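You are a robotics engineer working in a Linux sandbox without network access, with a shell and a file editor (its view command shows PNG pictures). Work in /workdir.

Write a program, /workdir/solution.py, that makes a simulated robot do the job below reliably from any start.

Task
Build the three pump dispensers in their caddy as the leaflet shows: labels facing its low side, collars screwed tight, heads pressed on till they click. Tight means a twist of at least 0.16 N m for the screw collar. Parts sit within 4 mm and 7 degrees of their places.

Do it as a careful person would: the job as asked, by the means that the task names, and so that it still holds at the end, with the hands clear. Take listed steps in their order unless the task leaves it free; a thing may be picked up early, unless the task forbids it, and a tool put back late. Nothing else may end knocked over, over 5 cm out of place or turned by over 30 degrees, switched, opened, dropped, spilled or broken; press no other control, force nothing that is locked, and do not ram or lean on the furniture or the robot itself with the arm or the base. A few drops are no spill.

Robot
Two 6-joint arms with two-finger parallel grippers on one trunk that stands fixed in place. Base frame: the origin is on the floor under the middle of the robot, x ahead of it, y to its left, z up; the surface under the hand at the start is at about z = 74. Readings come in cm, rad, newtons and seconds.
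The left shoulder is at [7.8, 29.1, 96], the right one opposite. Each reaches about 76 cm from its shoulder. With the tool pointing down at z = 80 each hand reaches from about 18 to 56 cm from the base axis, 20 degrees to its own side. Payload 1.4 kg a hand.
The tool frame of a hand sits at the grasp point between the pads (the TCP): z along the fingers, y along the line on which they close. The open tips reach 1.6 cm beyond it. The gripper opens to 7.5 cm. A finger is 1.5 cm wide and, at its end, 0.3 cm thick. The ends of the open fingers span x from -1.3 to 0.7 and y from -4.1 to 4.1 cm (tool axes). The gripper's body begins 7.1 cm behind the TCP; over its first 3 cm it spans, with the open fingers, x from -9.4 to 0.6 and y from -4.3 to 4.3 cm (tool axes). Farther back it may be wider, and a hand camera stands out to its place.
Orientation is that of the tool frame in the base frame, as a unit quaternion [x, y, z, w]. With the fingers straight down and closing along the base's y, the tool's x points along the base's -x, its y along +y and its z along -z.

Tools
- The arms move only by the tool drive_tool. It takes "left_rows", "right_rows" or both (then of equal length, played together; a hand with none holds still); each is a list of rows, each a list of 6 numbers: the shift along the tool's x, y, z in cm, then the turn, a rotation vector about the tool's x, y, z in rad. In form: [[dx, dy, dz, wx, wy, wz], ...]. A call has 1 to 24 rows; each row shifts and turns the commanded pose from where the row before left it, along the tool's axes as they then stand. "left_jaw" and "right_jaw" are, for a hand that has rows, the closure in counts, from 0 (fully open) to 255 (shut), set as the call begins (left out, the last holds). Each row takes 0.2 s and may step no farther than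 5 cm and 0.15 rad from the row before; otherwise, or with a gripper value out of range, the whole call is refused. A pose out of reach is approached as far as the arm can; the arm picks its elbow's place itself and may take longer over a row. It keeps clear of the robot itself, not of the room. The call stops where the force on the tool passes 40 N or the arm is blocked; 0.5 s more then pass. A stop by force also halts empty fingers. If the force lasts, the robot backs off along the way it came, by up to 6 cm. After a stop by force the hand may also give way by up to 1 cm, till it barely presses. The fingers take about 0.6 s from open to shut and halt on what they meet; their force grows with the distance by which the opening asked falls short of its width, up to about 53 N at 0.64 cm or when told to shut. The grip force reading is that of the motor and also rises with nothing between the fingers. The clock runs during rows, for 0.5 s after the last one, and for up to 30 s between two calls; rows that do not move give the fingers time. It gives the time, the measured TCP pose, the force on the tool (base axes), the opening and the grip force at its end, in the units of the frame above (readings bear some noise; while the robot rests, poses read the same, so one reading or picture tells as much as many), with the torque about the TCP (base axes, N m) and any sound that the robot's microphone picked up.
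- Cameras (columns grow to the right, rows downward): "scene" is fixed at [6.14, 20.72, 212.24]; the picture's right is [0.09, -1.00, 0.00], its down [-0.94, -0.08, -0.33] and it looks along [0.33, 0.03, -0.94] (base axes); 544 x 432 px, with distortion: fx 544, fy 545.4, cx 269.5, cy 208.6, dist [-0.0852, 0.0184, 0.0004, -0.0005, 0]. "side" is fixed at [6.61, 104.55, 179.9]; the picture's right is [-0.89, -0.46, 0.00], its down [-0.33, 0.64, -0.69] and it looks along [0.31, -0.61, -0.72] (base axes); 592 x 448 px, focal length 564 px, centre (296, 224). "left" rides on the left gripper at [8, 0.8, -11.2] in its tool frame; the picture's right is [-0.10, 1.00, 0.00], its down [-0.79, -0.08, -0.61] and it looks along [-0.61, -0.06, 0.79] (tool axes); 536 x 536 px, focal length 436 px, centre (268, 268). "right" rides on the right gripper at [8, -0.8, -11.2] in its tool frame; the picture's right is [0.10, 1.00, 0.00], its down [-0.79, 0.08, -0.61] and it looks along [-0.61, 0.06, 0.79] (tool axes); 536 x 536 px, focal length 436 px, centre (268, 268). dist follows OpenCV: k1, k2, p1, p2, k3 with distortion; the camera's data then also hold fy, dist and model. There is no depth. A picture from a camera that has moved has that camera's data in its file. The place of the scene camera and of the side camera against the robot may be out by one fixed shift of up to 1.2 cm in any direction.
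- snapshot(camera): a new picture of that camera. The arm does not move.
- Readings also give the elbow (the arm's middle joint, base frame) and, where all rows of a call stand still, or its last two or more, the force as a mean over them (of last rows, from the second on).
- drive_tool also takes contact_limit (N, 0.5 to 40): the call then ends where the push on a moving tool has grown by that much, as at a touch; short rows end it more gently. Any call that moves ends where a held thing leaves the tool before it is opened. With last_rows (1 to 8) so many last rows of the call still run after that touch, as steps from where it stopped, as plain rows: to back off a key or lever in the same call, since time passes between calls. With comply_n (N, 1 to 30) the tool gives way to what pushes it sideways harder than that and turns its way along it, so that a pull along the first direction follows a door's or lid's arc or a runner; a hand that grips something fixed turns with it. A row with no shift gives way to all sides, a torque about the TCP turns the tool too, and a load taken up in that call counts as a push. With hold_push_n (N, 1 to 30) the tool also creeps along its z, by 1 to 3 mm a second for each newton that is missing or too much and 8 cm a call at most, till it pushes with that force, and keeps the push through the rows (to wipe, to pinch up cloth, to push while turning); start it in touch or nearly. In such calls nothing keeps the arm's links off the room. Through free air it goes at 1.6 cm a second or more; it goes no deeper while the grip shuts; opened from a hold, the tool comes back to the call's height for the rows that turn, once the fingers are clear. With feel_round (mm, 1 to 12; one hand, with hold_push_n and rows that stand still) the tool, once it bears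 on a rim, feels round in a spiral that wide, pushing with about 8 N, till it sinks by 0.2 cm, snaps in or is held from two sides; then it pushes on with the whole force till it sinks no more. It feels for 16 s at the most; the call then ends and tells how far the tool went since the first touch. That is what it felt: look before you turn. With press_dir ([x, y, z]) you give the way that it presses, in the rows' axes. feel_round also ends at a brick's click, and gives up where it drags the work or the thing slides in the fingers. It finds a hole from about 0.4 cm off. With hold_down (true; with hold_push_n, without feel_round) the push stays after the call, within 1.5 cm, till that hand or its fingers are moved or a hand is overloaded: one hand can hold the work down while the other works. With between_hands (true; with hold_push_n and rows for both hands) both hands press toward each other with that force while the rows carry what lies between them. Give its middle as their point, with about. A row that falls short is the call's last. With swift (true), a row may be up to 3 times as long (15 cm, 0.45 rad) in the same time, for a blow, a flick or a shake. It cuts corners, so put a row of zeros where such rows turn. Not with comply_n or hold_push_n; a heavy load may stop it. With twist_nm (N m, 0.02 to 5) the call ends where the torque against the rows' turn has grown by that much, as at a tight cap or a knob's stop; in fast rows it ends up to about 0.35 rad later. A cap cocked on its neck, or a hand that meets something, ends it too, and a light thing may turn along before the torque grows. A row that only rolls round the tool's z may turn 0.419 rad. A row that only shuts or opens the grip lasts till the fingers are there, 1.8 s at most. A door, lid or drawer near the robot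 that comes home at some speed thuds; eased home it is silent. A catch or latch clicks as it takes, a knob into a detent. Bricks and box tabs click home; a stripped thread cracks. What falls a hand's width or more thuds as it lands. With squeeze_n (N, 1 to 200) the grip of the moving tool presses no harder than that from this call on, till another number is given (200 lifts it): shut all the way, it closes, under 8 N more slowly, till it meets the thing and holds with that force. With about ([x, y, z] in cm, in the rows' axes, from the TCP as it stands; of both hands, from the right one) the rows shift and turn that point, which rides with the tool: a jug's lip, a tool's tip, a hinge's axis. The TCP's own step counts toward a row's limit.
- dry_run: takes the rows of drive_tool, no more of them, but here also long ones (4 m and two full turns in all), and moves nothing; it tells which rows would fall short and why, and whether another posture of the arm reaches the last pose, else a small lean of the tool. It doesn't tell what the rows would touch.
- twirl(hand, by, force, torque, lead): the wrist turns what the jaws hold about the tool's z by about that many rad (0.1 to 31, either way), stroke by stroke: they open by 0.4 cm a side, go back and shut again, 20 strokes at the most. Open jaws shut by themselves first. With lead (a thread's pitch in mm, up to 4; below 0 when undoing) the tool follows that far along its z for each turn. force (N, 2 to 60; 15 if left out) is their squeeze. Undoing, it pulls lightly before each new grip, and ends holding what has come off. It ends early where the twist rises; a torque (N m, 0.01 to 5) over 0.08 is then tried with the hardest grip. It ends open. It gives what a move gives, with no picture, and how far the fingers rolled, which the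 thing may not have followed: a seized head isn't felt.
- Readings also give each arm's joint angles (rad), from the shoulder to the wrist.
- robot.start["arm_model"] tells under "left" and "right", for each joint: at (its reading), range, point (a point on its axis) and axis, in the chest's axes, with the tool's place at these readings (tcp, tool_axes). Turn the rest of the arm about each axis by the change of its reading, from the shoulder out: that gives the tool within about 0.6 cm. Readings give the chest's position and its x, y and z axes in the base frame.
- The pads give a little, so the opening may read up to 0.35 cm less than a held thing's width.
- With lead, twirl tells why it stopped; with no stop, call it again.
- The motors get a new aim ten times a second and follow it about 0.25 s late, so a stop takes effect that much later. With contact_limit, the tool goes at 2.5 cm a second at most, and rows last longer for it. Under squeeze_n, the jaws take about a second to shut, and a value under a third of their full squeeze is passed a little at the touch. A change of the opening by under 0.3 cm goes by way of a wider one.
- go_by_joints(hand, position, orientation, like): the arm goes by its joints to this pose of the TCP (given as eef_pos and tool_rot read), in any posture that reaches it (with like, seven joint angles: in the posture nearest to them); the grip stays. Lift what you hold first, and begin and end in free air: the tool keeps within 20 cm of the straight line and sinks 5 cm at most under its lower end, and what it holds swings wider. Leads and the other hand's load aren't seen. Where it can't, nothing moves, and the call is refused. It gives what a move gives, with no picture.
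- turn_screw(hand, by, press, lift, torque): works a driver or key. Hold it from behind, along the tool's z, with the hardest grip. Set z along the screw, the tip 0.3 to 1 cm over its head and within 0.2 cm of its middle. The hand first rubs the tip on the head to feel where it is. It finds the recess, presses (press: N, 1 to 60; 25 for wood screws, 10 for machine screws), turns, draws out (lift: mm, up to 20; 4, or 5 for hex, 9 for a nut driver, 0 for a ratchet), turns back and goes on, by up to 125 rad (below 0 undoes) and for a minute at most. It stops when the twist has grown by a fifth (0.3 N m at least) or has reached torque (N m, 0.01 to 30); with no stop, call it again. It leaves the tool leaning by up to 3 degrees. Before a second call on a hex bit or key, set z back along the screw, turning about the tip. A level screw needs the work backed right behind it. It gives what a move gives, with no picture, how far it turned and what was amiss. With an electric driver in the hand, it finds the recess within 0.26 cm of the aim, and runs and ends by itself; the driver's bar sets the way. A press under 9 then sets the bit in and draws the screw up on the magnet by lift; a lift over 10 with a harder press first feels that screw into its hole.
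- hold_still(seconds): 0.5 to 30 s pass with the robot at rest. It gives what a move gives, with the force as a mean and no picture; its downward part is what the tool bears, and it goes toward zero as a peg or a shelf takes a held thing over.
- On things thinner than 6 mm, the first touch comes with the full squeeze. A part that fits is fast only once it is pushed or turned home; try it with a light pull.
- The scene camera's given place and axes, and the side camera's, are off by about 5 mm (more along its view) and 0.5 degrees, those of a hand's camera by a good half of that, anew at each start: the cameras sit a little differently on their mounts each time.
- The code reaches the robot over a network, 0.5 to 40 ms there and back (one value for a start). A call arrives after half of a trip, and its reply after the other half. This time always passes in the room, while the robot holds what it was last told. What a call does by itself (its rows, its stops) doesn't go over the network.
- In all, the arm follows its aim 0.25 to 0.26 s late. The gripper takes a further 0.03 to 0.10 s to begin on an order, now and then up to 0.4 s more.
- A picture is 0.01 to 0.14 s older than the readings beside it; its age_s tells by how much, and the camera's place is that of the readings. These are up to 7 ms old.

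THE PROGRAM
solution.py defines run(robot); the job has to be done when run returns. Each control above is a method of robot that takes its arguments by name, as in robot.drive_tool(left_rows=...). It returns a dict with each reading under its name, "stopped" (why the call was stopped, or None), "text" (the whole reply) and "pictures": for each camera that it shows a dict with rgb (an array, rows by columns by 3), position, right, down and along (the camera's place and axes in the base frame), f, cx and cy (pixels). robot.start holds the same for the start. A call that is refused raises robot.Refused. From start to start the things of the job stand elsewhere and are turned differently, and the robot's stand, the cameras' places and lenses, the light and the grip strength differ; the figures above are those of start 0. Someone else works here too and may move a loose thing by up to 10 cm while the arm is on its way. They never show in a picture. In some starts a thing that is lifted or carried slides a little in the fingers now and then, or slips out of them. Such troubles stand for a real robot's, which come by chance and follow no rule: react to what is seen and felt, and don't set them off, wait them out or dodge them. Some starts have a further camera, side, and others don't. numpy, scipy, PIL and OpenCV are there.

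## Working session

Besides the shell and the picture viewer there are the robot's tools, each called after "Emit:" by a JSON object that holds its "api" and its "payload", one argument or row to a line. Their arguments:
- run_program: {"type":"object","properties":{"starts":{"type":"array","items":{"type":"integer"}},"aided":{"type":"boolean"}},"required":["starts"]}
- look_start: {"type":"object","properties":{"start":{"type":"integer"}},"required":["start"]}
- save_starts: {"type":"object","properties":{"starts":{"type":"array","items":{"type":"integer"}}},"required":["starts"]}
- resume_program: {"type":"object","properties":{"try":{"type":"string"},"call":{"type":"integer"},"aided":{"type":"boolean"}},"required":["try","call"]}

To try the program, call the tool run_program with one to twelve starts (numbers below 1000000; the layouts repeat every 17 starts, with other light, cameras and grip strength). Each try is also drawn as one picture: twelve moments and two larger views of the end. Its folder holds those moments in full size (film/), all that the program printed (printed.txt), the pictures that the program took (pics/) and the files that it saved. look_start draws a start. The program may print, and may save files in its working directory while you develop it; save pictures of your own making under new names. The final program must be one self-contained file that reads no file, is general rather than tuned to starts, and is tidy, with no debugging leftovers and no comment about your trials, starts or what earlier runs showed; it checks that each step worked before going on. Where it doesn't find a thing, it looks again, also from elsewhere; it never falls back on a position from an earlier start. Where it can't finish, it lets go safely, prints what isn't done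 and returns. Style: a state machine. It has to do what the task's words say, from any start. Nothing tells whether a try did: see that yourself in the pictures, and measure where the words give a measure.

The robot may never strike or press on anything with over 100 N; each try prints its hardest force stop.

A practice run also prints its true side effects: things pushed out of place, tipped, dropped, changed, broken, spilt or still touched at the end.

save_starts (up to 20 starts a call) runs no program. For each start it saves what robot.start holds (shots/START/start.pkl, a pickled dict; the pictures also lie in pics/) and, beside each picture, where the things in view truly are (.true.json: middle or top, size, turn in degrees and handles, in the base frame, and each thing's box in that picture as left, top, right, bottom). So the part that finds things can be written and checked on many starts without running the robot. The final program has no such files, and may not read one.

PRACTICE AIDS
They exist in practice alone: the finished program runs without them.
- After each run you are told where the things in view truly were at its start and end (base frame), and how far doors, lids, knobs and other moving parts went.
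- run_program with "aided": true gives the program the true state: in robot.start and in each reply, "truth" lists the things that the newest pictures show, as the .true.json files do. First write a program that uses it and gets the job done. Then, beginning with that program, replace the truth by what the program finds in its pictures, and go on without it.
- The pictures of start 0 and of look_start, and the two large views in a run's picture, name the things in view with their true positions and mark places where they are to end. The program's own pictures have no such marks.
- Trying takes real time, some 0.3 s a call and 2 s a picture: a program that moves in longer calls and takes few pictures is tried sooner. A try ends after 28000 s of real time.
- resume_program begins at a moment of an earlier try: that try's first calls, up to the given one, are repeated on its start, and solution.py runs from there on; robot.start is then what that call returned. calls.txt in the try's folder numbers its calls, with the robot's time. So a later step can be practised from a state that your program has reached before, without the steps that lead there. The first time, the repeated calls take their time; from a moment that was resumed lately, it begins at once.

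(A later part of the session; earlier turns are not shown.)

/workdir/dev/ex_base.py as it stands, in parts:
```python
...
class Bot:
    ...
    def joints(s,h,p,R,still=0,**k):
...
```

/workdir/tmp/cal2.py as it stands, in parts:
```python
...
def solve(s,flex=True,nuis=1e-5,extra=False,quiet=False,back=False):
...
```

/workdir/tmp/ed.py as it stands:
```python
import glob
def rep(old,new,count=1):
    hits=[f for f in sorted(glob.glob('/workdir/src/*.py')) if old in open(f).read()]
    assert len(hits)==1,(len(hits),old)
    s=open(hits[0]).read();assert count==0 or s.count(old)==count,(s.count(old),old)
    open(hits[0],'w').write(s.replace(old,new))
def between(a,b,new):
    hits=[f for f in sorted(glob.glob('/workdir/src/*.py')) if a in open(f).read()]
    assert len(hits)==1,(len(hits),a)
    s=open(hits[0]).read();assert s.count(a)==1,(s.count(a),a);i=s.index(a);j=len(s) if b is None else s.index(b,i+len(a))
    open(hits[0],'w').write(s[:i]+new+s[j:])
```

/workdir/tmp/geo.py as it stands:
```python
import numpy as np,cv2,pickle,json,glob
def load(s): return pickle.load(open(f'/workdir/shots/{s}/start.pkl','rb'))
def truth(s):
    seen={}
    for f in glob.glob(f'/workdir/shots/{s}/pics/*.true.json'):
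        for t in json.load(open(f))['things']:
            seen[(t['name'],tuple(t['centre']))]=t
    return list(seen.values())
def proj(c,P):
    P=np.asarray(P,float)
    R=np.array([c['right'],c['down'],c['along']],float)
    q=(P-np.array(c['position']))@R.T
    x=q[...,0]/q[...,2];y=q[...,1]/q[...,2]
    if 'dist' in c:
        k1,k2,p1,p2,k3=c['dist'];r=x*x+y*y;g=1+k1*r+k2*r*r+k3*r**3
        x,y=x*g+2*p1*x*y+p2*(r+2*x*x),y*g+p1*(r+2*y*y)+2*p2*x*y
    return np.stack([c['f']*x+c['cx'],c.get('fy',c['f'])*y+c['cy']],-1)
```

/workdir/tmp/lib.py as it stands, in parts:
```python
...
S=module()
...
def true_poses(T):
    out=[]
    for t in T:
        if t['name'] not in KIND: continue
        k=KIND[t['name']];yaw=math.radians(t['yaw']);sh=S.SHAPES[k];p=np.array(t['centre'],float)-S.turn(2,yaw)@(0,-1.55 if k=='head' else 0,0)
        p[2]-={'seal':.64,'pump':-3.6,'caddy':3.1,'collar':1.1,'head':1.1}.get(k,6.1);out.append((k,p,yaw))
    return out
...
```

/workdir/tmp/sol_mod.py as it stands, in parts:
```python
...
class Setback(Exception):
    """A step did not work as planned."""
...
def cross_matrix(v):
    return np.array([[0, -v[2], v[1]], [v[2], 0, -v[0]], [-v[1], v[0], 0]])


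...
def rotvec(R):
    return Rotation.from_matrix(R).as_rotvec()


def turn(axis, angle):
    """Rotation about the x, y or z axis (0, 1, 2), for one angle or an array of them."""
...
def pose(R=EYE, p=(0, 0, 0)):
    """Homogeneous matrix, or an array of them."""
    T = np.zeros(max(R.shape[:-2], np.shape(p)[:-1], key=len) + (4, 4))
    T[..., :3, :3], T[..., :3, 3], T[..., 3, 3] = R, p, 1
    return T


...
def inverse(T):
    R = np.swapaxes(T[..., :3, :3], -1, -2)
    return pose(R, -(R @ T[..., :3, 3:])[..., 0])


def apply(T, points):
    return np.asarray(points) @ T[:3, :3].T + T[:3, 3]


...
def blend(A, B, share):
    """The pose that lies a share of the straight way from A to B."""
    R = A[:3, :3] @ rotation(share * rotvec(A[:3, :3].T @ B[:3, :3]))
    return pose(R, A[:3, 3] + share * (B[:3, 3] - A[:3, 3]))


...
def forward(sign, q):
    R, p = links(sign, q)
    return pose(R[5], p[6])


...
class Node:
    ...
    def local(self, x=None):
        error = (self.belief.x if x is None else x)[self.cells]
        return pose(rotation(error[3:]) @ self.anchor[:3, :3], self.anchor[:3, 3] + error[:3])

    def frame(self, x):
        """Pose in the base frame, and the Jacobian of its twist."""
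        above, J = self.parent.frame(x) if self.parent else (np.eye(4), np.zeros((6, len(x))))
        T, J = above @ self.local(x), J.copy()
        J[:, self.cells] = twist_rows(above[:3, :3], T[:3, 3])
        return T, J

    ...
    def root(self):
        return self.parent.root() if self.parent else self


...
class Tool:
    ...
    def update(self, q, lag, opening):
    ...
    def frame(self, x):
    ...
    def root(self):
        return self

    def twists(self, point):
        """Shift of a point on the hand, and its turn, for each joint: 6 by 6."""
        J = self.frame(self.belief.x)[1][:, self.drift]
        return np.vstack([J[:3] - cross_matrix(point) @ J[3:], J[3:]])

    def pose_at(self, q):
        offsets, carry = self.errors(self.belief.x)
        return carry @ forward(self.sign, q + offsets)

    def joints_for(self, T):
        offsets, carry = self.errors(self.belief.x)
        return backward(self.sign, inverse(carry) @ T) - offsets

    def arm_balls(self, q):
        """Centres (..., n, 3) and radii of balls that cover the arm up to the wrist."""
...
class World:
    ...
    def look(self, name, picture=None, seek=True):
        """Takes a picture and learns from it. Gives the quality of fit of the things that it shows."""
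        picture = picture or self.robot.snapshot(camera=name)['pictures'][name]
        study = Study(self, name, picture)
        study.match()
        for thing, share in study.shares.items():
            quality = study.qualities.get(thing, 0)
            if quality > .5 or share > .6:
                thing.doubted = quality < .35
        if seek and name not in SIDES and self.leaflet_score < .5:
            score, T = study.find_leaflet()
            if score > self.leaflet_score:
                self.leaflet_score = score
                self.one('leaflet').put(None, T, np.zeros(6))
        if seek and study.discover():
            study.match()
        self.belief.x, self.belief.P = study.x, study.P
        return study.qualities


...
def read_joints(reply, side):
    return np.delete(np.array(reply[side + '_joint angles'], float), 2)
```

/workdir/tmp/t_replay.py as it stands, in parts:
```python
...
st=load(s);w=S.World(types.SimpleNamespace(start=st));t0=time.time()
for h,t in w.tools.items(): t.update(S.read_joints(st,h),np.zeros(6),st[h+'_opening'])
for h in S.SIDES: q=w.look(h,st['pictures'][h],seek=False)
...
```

View /workdir/tmp/m1.png

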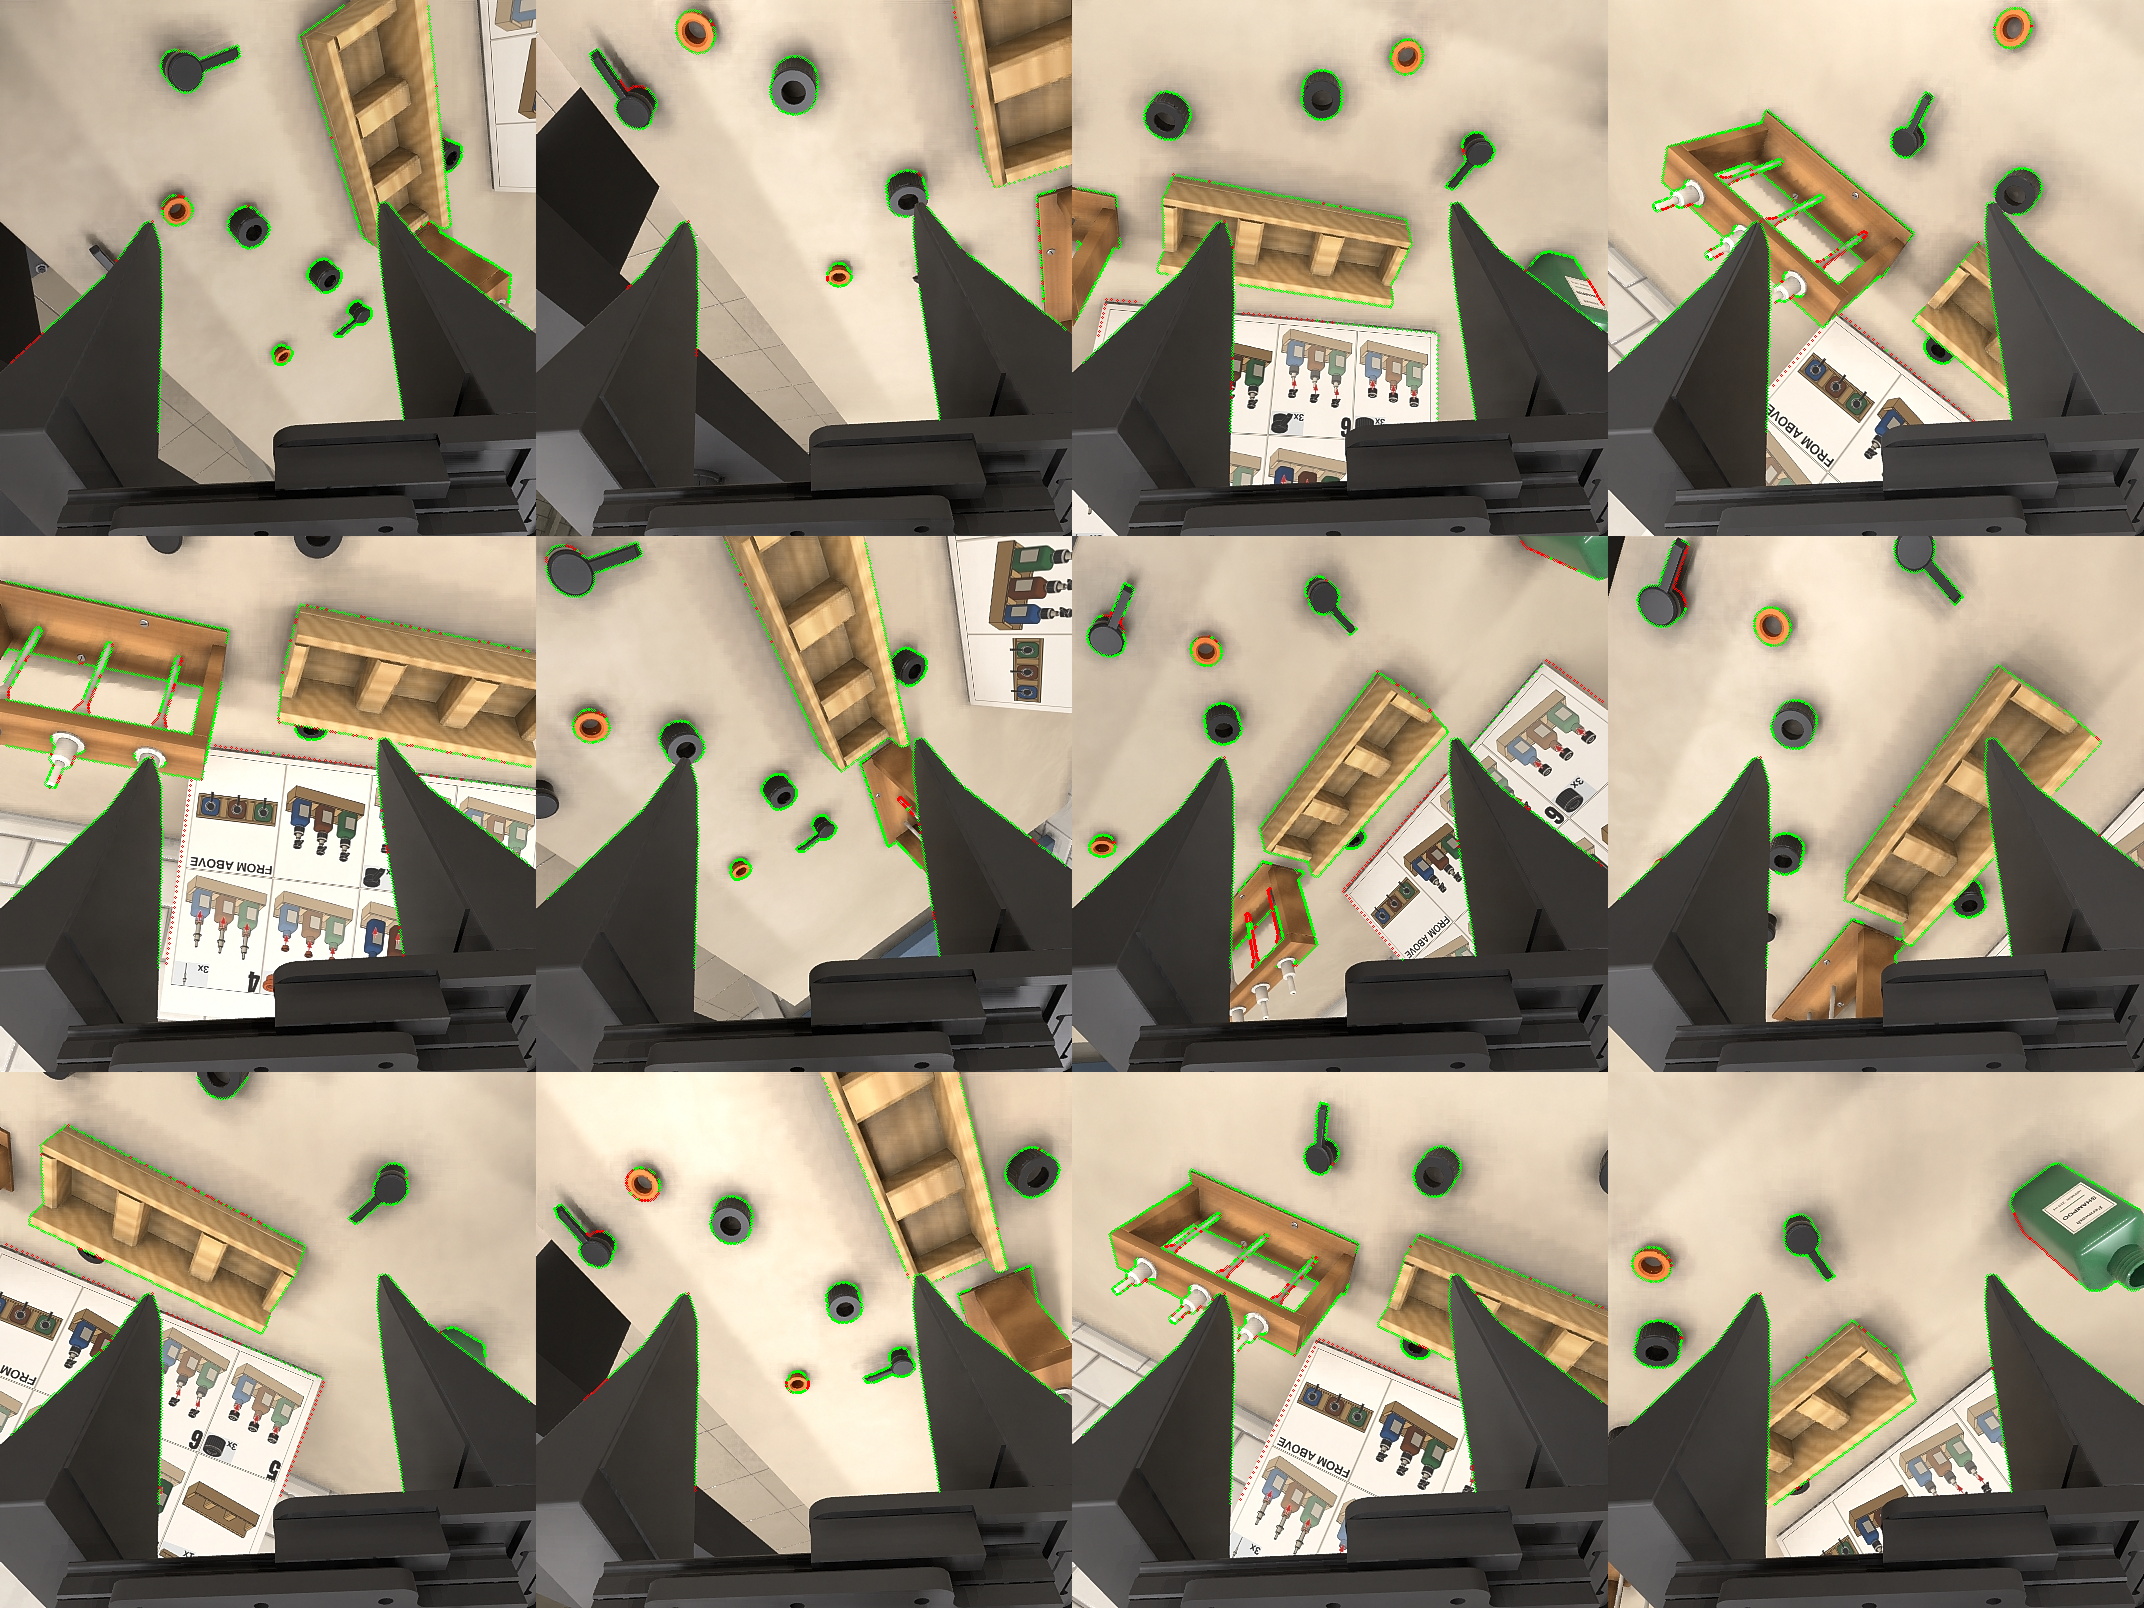

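```bash
cd /workdir/tmp && export OMP_NUM_THREADS=1 OPENBLAS_NUM_THREADS=1; cat > lay.py <<'EOF'
from lib import *
from geo import load,truth
for s in range(17):
    TP=true_poses(truth(s));o=[]
    d=lambda p:'%.0f/%.0f'%(np.hypot(p[0]-6,p[1]-30),np.hypot(p[0]-6,p[1]+30))
    for k,p,y in TP:
        if k=='caddy':o.append('CADDY(%.0f,%.0f,%.0f) '%(p[0],p[1],math.degrees(y))+' '.join(d(p+S.turn(2,y)@(x,0,0)) for x in(-8,0,8)))
    for kind in('green','brown','blue','seal','pump','collar','head'):
        o.append(kind[:3]+' '+' '.join(d(p) for k,p,y in TP if k==kind))
    print(s,'side' in load(s)['pictures'],' | '.join(o))
EOF
python lay.py; sed -n 1,30p ../runs/007_start2/calls.txt | cut -c1-200; ls ../runs/004_start2/pics | head -5; cat ../runs/004_start2/pics/$(ls ../runs/004_start2/pics | grep json | sed -n 8p)
```

```text
0 True CADDY(49,34,-79) 43/83 43/77 44/72 | gre 39/94 | bro 30/73 | blu 41/91 | sea 42/63 24/74 55/87 | pum 56/59 59/56 63/53 | col 46/56 76/72 49/43 | hea 52/50 39/37 54/31
1 True CADDY(38,29,178) 40/71 32/67 24/64 | gre 47/97 | bro 51/83 | blu 41/85 | sea 32/77 32/51 29/42 | pum 57/50 62/47 66/45 | col 52/69 41/31 39/54 | hea 46/48 53/22 59/34
2 True CADDY(51,9,-89) 47/65 50/60 54/55 | gre 45/82 | bro 31/82 | blu 24/71 | sea 52/89 49/33 30/51 | pum 65/52 69/50 73/49 | col 37/49 61/62 49/45 | hea 32/62 27/46 57/42
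3 True CADDY(51,16,80) 49/58 47/64 47/71 | gre 46/90 | bro 33/77 | blu 63/98 | sea 36/71 51/82 41/35 | pum 65/52 69/50 73/49 | col 57/71 51/50 75/31 | hea 57/27 58/39 30/55
4 True CADDY(40,40,180) 43/82 35/78 28/75 | gre 72/128 | bro 49/94 | blu 74/125 | sea 46/102 17/64 43/95 | pum 45/69 46/64 48/60 | col 29/85 42/53 33/54 | hea 29/64 24/47 57/73
5 True CADDY(46,11,-90) 41/63 44/57 48/52 | gre 43/75 | bro 44/92 | blu 48/89 | sea 31/81 28/49 35/44 | pum 65/52 69/50 73/49 | col 41/41 58/40 58/66 | hea 61/36 53/35 69/29
6 True CADDY(46,44,90) 41/77 43/84 46/92 | gre 38/95 | bro 53/110 | blu 77/128 | sea 29/79 71/127 47/97 | pum 45/69 46/64 48/60 | col 30/50 54/60 20/64 | hea 28/59 22/70 38/66
7 True CADDY(39,33,178) 41/74 33/71 25/68 | gre 60/99 | bro 27/76 | blu 37/84 | sea 50/102 39/54 35/90 | pum 52/55 55/52 59/49 | col 31/61 51/32 44/26 | hea 35/57 24/56 63/62
8 True CADDY(60,35,-45) 49/86 54/85 59/84 | gre 37/88 | bro 37/82 | blu 29/64 | sea 47/68 41/63 32/55 | pum 65/59 69/57 73/55 | col 49/63 59/30 52/41 | hea 49/54 72/45 36/46
9 True CADDY(48,23,-178) 51/73 43/68 35/63 | gre 57/97 | bro 55/108 | blu 41/91 | sea 20/67 32/54 24/73 | pum 56/59 59/56 63/53 | col 40/59 56/45 76/62 | hea 29/67 69/49 50/35
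10 True CADDY(36,36,91) 30/65 30/72 32/80 | gre 63/112 | bro 46/101 | blu 54/100 | sea 54/90 19/66 35/46 | pum 52/55 55/52 59/49 | col 30/56 56/38 51/71 | hea 47/75 14/64 36/60
11 True CADDY(47,17,-93) 42/69 43/63 46/57 | gre 40/76 | bro 53/93 | blu 71/111 | sea 22/60 43/83 29/63 | pum 59/56 62/54 66/52 | col 31/59 49/32 55/30 | hea 55/68 27/54 44/47
12 True CADDY(49,23,112) 48/65 44/68 40/72 | gre 31/68 | bro 38/83 | blu 19/71 | sea 24/66 44/92 40/34 | pum 57/50 62/47 66/45 | col 43/51 43/25 49/44 | hea 34/56 40/43 24/54
13 True CADDY(26,52,-43) 31/89 30/84 31/81 | gre 45/102 | bro 36/96 | blu 46/106 | sea 43/101 34/93 18/65 | pum 46/84 50/83 53/82 | col 39/84 38/72 43/66 | hea 19/59 39/93 20/73
14 True CADDY(32,28,-58) 23/68 26/63 32/59 | gre 54/75 | bro 43/90 | blu 44/67 | sea 33/86 43/77 48/79 | pum 59/56 62/54 66/52 | col 35/51 50/30 46/45 | hea 52/64 81/72 39/40
15 True CADDY(53,39,-64) 47/88 48/83 51/80 | gre 45/96 | bro 34/89 | blu 49/103 | sea 36/86 57/105 28/78 | pum 47/62 50/57 53/54 | col 27/41 49/39 54/75 | hea 35/55 59/42 54/68
16 True CADDY(40,32,0) 26/67 34/71 42/75 | gre 46/97 | bro 57/95 | blu 34/80 | sea 32/84 48/93 26/74 | pum 54/62 56/59 60/55 | col 41/44 69/68 39/33 | hea 47/84 69/51 51/53
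1 1.8 s drive_tool
2 2.8 s drive_tool
3 3.7 s drive_tool
4 4.6 s drive_tool
5 5.5 s drive_tool
6 6.5 s drive_tool
7 7.4 s drive_tool
8 8.3 s drive_tool
9 9.3 s drive_tool
10 10.2 s drive_tool
11 11.2 s drive_tool
12 12.1 s drive_tool
13 13.0 s drive_tool
14 13.9 s drive_tool
15 14.9 s drive_tool
16 15.8 s drive_tool
17 16.8 s drive_tool
18 17.7 s drive_tool
19 18.6 s drive_tool
20 19.5 s drive_tool
21 20.5 s drive_tool
22 21.4 s drive_tool
23 22.4 s drive_tool
24 23.3 s drive_tool
25 24.2 s drive_tool
26 25.1 s drive_tool
27 26.1 s drive_tool
28 27.0 s drive_tool
29 27.9 s drive_tool
30 29.0 s drive_tool
000_left.json
000_left.png
000_right.json
000_right.png
000_scene.json
{"position": [30.54, -30.74, 105.15], "right": [-0.0914, 0.9954, -0.0294], "down": [0.5851, 0.0775, 0.8073], "along": [0.8058, 0.0565, -0.5894], "f": 436.0, "cx": 268.0, "cy": 268.0, "age_s": 0.027}
```

```bash
cd /workdir && cat > src/p6_motion.py <<'EOF'


# ------------------------------------------------------------------------------------ motion

STIFFNESS = np.array([80., 80, 80, 10, 10, 10])
FRICTION = np.array([6, 17, 16, 15, 12, 10]) * 1e-3
SCATTER = np.array([1.5, 2.5, 5, 4, 1.5, 3]) * 1e-3
LEVERS = np.array([55., 55, 50, 27, 22, 14])
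SUBSETS = np.array(list(itertools.product((0., 1.), repeat=6)))
FAR = 6.
FINGER_BALLS = np.array([
    (.1, .15, 1.2, .35), (0, .3, .3, .5), (-1, .3, .3, .5), (0, .4, -.8, .55), (-1.3, .4, -.8, .6),
    (-2.3, .4, -1.2, .6), (-.2, .7, -2.3, .8), (-1.7, .7, -2.3, .8), (-3.2, .6, -2.6, .8),
    (-.5, 1.1, -4, 1.1), (-2.5, 1.1, -4, 1.1), (-4.6, 1, -4.3, 1.1), (-.8, 1.4, -6, 1.4),
    (-3.2, 1.4, -6, 1.4), (-5.6, 1.4, -6, 1.4), (-8, 1.4, -6.3, 1.4)])
PALM_BALLS = np.array([(x, y, -8.3, 1.9) for x in (-8, -4.4, -.8) for y in (-3, 0, 3)]
                      + [(-4.4, 0, -12, 3.2), (2, 0, -12.3, 1.8), (5.3, 0, -12.3, 1.8),
                         (9, 0, -12, 2.7)])


def shape_balls(shape, T):
    """Rows of centre and radius of balls that roughly fill a shape at T."""
    balls = []
    for piece in shape.pieces:
        long = piece.half.argmax()
        radius = max(.5, 1.15 * np.delete(piece.half, long).max())
        span = max(0., piece.half[long] - .7 * radius)
        for along in np.linspace(-span, span, 1 + min(5, math.ceil(2 * span / radius))):
            balls.append((*apply(T, piece.middle + along * EYE[long]), radius))
    return np.array(balls)


def hand_balls(opening, loads=()):
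    """Balls of the hand and of loads (shape, pose), in the tool's frame."""
    finger = FINGER_BALLS + (0, opening / 2, 0, 0)
    return np.vstack([finger, finger * (1, -1, 1, 1), PALM_BALLS,
                      *(shape_balls(shape, T) for shape, T in loads)])


def within_limits(q, margin=.04):
    return np.all((q > LOWEST + margin) & (q < HIGHEST - margin), -1)


def ball_gaps(centres, radii, others, other_radii):
    """Least gap between two sets of balls, for each posture."""
    squares = ((centres ** 2).sum(-1)[..., :, None] + (others ** 2).sum(-1)[..., None, :]
               - 2 * centres @ np.swapaxes(others, -1, -2))
    return (np.sqrt(abs(squares)) - radii[:, None] - other_radii).min((-1, -2))


class Room:
    """What one arm has to keep clear of."""

    def __init__(self, arm, ignore=(), other_arm=True):
        self.tool, world = arm.tool, arm.world
        self.blocks = [(piece, inverse(T), apply(T, piece.middle), 1.5 * (thing is world.trunk))
                       for thing in [*world.things, world.trunk]
                       if thing.located and thing.root() is not self.tool and thing not in ignore
                       for T in [thing.T] for piece in thing.shape.blocks]
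        self.other = None
        if other_arm:
            hand = hand_balls(arm.other.tool.opening)
            centres, radii = arm.other.tool.balls
            self.other = (np.vstack([centres, apply(arm.other.tool.T, hand[:, :3])]),
                          np.r_[radii, hand[:, 3]])

    def clearance(self, q, hand, table=True):
        """Least gap, up to FAR, for postures (n, 6) and the hand's balls. Below 0: they touch."""
        gaps = np.full(len(q), -FAR)
        valid = within_limits(q)
        if not valid.any():
            return gaps
        T = self.tool.pose_at(q[valid])
        arm, arm_radii = self.tool.arm_balls(q[valid])
        outer = hand[:, :3] @ np.swapaxes(T[:, :3, :3], 1, 2) + T[:, None, :3, 3]
        centres, radii = np.hstack([arm[:, 2:], outer]), np.r_[arm_radii[2:], hand[:, 3]]
        points, sizes = centres.reshape(-1, 3), np.tile(radii, len(T))
        free = np.minimum(points[:, 2] - TABLE - sizes if table else sizes + FAR, FAR)
        squares = (points ** 2).sum(1)
        for piece, back, middle, bonus in self.blocks:
            near = np.flatnonzero(squares - 2 * points @ middle + middle @ middle
                                  < (piece.radius + FAR + 4) ** 2)
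            if len(near):
                free[near] = np.minimum(free[near], piece.distance(apply(back, points[near]))
                                        - sizes[near] + bonus)
        free = free.reshape(len(T), -1).min(1)
        if self.other:
            free = np.minimum(free, ball_gaps(centres, radii, *self.other) - 1)
        own = ball_gaps(outer, hand[:, 3], arm[:, :11], arm_radii[:11])
        gaps[valid] = np.where(own < 0, np.minimum(own, free), free)
        return gaps


class Route:
    """Searches for a way between two postures by straight legs in the joints' space."""

    def __init__(self, arm, goal, margin, steady):
        self.tool, self.random, self.margin, self.steady = arm.tool, arm.random, margin, steady
        self.room, self.hand = Room(arm), arm.balls()
        self.ends = np.array([arm.tool.q, goal])
        self.poses = self.tool.pose_at(self.ends)
        self.gaps = self.room.clearance(self.ends, self.hand)

    def allows(self, q):
        """The margin holds everywhere but near the two ends, where the gap may only grow."""
        T = self.tool.pose_at(q)
        away = norm(T[:, None, :3, 3] - self.poses[:, :3, 3], axis=2)
        needed = np.minimum((self.gaps - .2 + .2 * away).min(1), self.margin)
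        allowed = self.room.clearance(q, self.hand) >= needed
        if self.steady:
            up = self.poses[:, 2, :3]
            allowed &= (T[:, 2, :3] @ up.T).max(1) > min(.9, up[0] @ up[1])
        return allowed

    def joins(self, a, b):
        shares = np.linspace(0, 1, 3 + int(norm((b - a) * LEVERS) / 1.3))[1:-1, None]
        return self.allows(a + shares * (b - a)).all()

    def stops(self, count):
        """Free postures on the way, the shortest detours first."""
        random, (start, goal) = self.random, self.ends
        shares = np.clip(random.uniform(-.3, 1.3, (count, 1)), 0, 1)
        sizes = random.uniform(.1, 1, (count, 1))
        middles = start + shares * (goal - start)
        T = self.tool.pose_at(middles)
        T[:, :3, 3] += sizes * (random.normal(0, 10, (count, 3)) + 18 * UP)
        q = np.vstack([self.tool.joints_for(T), middles + sizes * random.normal(0, .5, (count, 6))])
        q = q[within_limits(q)]
        q = q[self.allows(q)]
        return q[np.argsort(norm((q[:, None] - self.ends) * LEVERS, axis=2).sum(1))]

    def find(self):
        start, goal = self.ends
        if self.joins(start, goal):
            return [goal]
        outward, inward = [], []
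        stops = self.stops(400)
        for q in [*stops[:90:3], *stops[90::8]]:
            first, last = self.joins(start, q), self.joins(q, goal)
            if first and last:
                return [q, goal]
            outward += [q] * bool(first)
            inward += [q] * bool(last)
        pairs = list(itertools.product(outward, inward))
        for k in self.random.permutation(len(pairs))[:120]:
            if self.joins(*pairs[k]):
                return [*pairs[k], goal]
        raise Setback('found no free way for the %s arm' % self.tool.side)


class Arm:
    """Drives one hand. It keeps the commanded posture and learns how far the joints trail it."""

    def __init__(self, world, side):
        self.world, self.side, self.tool = world, side, world.tools[side]
        self.random = np.random.default_rng(0)
        self.other = self.reply = None
        self.aim, self.adrift = read_joints(world.robot.start, side), False
        self.trail = np.c_[np.zeros(6), FRICTION]
        self.trail_doubt = np.tile(np.diag([.004, .003]) ** 2, (6, 1, 1))

    @property
    def load(self):
        return next((t for t in self.world.things if t.located and t.parent is self.tool), None)

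    def balls(self):
        loads = [(self.load.shape, self.load.local())] if self.load else []
        return hand_balls(self.tool.opening, loads)

    def read(self, reply):
        self.reply, q = reply, read_joints(reply, self.side)
        self.tool.update(q, self.aim - q, reply[self.side + '_opening'])

    def command(self, aims, **options):
        """Plays commanded postures, one to a row. Gives the reason if the robot stopped."""
        steps = []
        for aim in aims:
            before = steps[-1] if steps else self.aim
            distance, angle = gap(*forward(self.tool.sign, np.array([before, aim])))
            count = 1 + int(max(distance / 4.5, angle / .135))
            steps += [before + (aim - before) * (k + 1) / count for k in range(count)]
        for first in range(0, len(steps), 24):
            part = np.clip([self.aim, *steps[first:first + 24]], LOWEST + .003, HIGHEST - .003)
            T = forward(self.tool.sign, np.vstack([self.aim, part[1:]]))
            moves = inverse(T[:-1]) @ T[1:]
            rows = np.c_[moves[:, :3, 3], rotvec(moves[:, :3, :3])]
            reply = self.world.robot.drive_tool(**{self.side + '_rows': rows.tolist()}, **options)
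            self.aim = read_joints(reply, self.side) if reply['stopped'] else part[-1]
            self.read(reply)
            self.other.read(reply)
            if reply['stopped']:
                self.adrift = True
                return reply['stopped']
        return None

    def follow(self, path, rest=1, free=True, **options):
        """Goes along postures, each joint commanded ahead by as much as it trails."""
        start = last = self.tool.q
        aims, ways = [self.aim], np.zeros(6)
        for q in path:
            moving = abs(q - last) > 6e-4
            ways, last = np.where(moving, np.sign(q - last), ways), np.where(moving, q, last)
            aims.append(np.where(moving, q + self.trail[:, 0] + ways * self.trail[:, 1], aims[-1]))
        stopped = self.command(aims[1:] + aims[-1:] * rest, **options)
        if free and stopped:
            raise Setback('the %s arm was stopped: %s' % (self.side, stopped))
        if free:
            self.learn(ways, norm(self.tool.q - start))
        return stopped

    def learn(self, ways, travel):
        """Kalman filter for each joint's sag and friction, from how far it trailed in free air."""
        lag = self.aim - self.tool.q
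        self.trail_doubt += np.diag([.001 + .003 * min(travel, 1), .0003]) ** 2
        for j in np.flatnonzero(ways):
            row, doubt = np.array([1, ways[j]]), self.trail_doubt[j]
            gain = doubt @ row / (row @ doubt @ row + SCATTER[j] ** 2)
            self.trail[j] += gain * np.clip(lag[j] - row @ self.trail[j], -.012, .012)
            doubt -= np.outer(gain, row @ doubt)
        if (abs(lag) > 2 * FRICTION + .04).any():
            self.relax()
            raise Setback('the %s arm is held back' % self.side)

    def relax(self):
        """Takes the load off the joints."""
        self.command([self.tool.q + self.trail[:, 0]])

    def jaws(self, opening, squeeze=200):
        counts = np.interp(opening, (0, .99, 2.19, 4., 5.7, 7.5), (255, 220, 180, 120, 60, 0))
        self.command([self.aim] * 2, **{self.side + '_jaw': int(counts)}, squeeze_n=squeeze)

    def regain(self):
        """After a stop the commanded pose isn't known: this sets it anew. Needs free air."""
        T = forward(self.tool.sign, self.tool.q)
        reply = self.world.robot.go_by_joints(
            hand=self.side, position=T[:3, 3].tolist(),
            orientation=Rotation.from_matrix(T[:3, :3]).as_quat().tolist(),
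            like=np.insert(self.tool.q, 2, 0).tolist())
        self.aim, self.adrift = self.tool.q, False
        self.read(reply)

    def travel(self, goal, margin=2.):
        """Goes round all obstacles to a posture."""
        if self.adrift:
            self.regain()
        stops = Route(self, goal, margin + 2 * self.tool.doubt(), bool(self.load)).find()
        path = []
        for a, b in zip([self.tool.q, *stops], stops):
            count = 1 + int(norm((b - a) * LEVERS) / (3.5 if self.load else 5.))
            shares = np.linspace(0, 1, count + 1)[1:]
            path += [a + share * (b - a) for share in (shares + np.sin(shares * math.pi / 2) ** 2) / 2]
        self.follow(path)

    def line(self, goal, step):
        """Postures along the straight way to a pose."""
        start = self.tool.T
        distance, angle = gap(start, goal)
        shares = np.linspace(0, 1, 2 + int(max(distance, 25 * angle) / step))[1:]
        path = self.tool.joints_for(np.array([blend(start, goal, share) for share in shares]))
        if not within_limits(path, .003).all():
            raise Setback('a pose is out of reach of the %s arm' % self.side)
        return path

    def glide(self, goal, step=1.5):
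        self.follow(self.line(goal, step))

    def step_toward(self, goal, point, slack):
        """The move of some joints that should leave the least error, and the error as it is now.

        point is in the tool's frame. slack holds the errors that count as 1: its shifts and turns.
        """
        T = self.tool.T
        error = np.r_[apply(goal, point) - apply(T, point), rotvec(goal[:3, :3] @ T[:3, :3].T)]
        error, J = error / slack, self.tool.twists(apply(T, point)) / slack[:, None]
        A = J * SUBSETS[:, None]
        moves = np.linalg.solve(np.swapaxes(A, 1, 2) @ A + 20 * np.eye(6), (error @ A)[..., None])
        left = ((error - (A @ moves)[..., 0]) ** 2).sum(1) + ((A * SCATTER) ** 2).sum((1, 2))
        return moves[1 + left[1:].argmin(), :, 0], norm(error)

    def settle(self, goal, point, slack, tries=7):
        """Creeps up on a pose. Gives the error that is left, as a multiple of the slack."""
        for attempt in range(tries + 1):
            move, error = self.step_toward(goal, point, slack)
            if error < 1 + .08 * attempt or attempt == tries:
                return error
            self.follow([self.tool.q + share * move for share in (.6, 1)])

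    def strain(self, point, push, twist=0.):
        """By how much the joints give way when that point pushes down and twists."""
        J = self.tool.twists(point)
        return (twist * J[5] - push * J[2] / 100) / STIFFNESS
EOF
python - <<'EOF'
import sys;sys.path.insert(0,'/workdir/tmp')
from ed import *
rep('''    def pose_at(self, q):''','''    def doubt(self):
        """How far the TCP may be from where it is thought to be."""
        T, J = self.frame(self.belief.x)
        J = J[:3] - cross_matrix(T[:3, 3]) @ J[3:]
        return math.sqrt(np.trace(J @ self.belief.P @ J.T) / 3)

    def pose_at(self, q):''')
rep("thing.doubted = quality < .35","thing.doubted = bool(quality < .35)")
EOF
grep -n "sound\|click" -r runs/007_start2/printed.txt | head; python - <<'EOF'
import pickle
L=pickle.load(open('/workdir/runs/007_start2/log.pkl','rb'))
print(L[5]['r'].keys());print(L[5]['r']['text'][:1500])
EOF
```

```text
dict_keys(['stopped', 'text', 't', 'left_eef_pos', 'left_tool_rot', 'left_force', 'left_moment', 'left_opening', 'left_grip_force', 'left_joint angles', 'left_elbow', 'right_eef_pos', 'right_tool_rot', 'right_force', 'right_moment', 'right_opening', 'right_grip_force', 'right_joint angles', 'right_elbow', "left joints allow a turn about the tool's z of", 'chest position', 'chest axes', 'truth', 'pictures'])
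t: 6.5
left_eef_pos: [35.17, 35.71, 93.6]
left_tool_rot: [-0.099, 0.995, 0.0, -0.015]
left_force: [-1.5, -0.1, 0.4]
left_moment: [0.02, -0.01, 0.01]
left_opening: 7.49
left_grip_force: 0.1
left_joint angles: [-0.192, 0.304, 0.0, 1.655, 1.213, 1.574, 0.005]
left_elbow: [15.66, 31.87, 121.22]
right_eef_pos: [29.56, -15.12, 98.71]
right_tool_rot: [-0.006, 1.0, 0.004, -0.001]
right_force: [0.1, 0.5, -0.1]
right_moment: [0.01, 0.01, -0.01]
right_opening: 7.48
right_grip_force: 0.1
right_joint angles: [0.485, 0.168, 0.0, 1.616, 1.356, 1.562, 0.475]
right_elbow: [11.84, -26.92, 121.95]
left joints allow a turn about the tool's z of: [2.094, -2.094]
chest position: [-0.01, 0.0, 95.99]
chest axes: [[1.0, 0.0, 0.0], [0.0, 1.0, 0.0], [0.0, 0.0, 1.0]]
```

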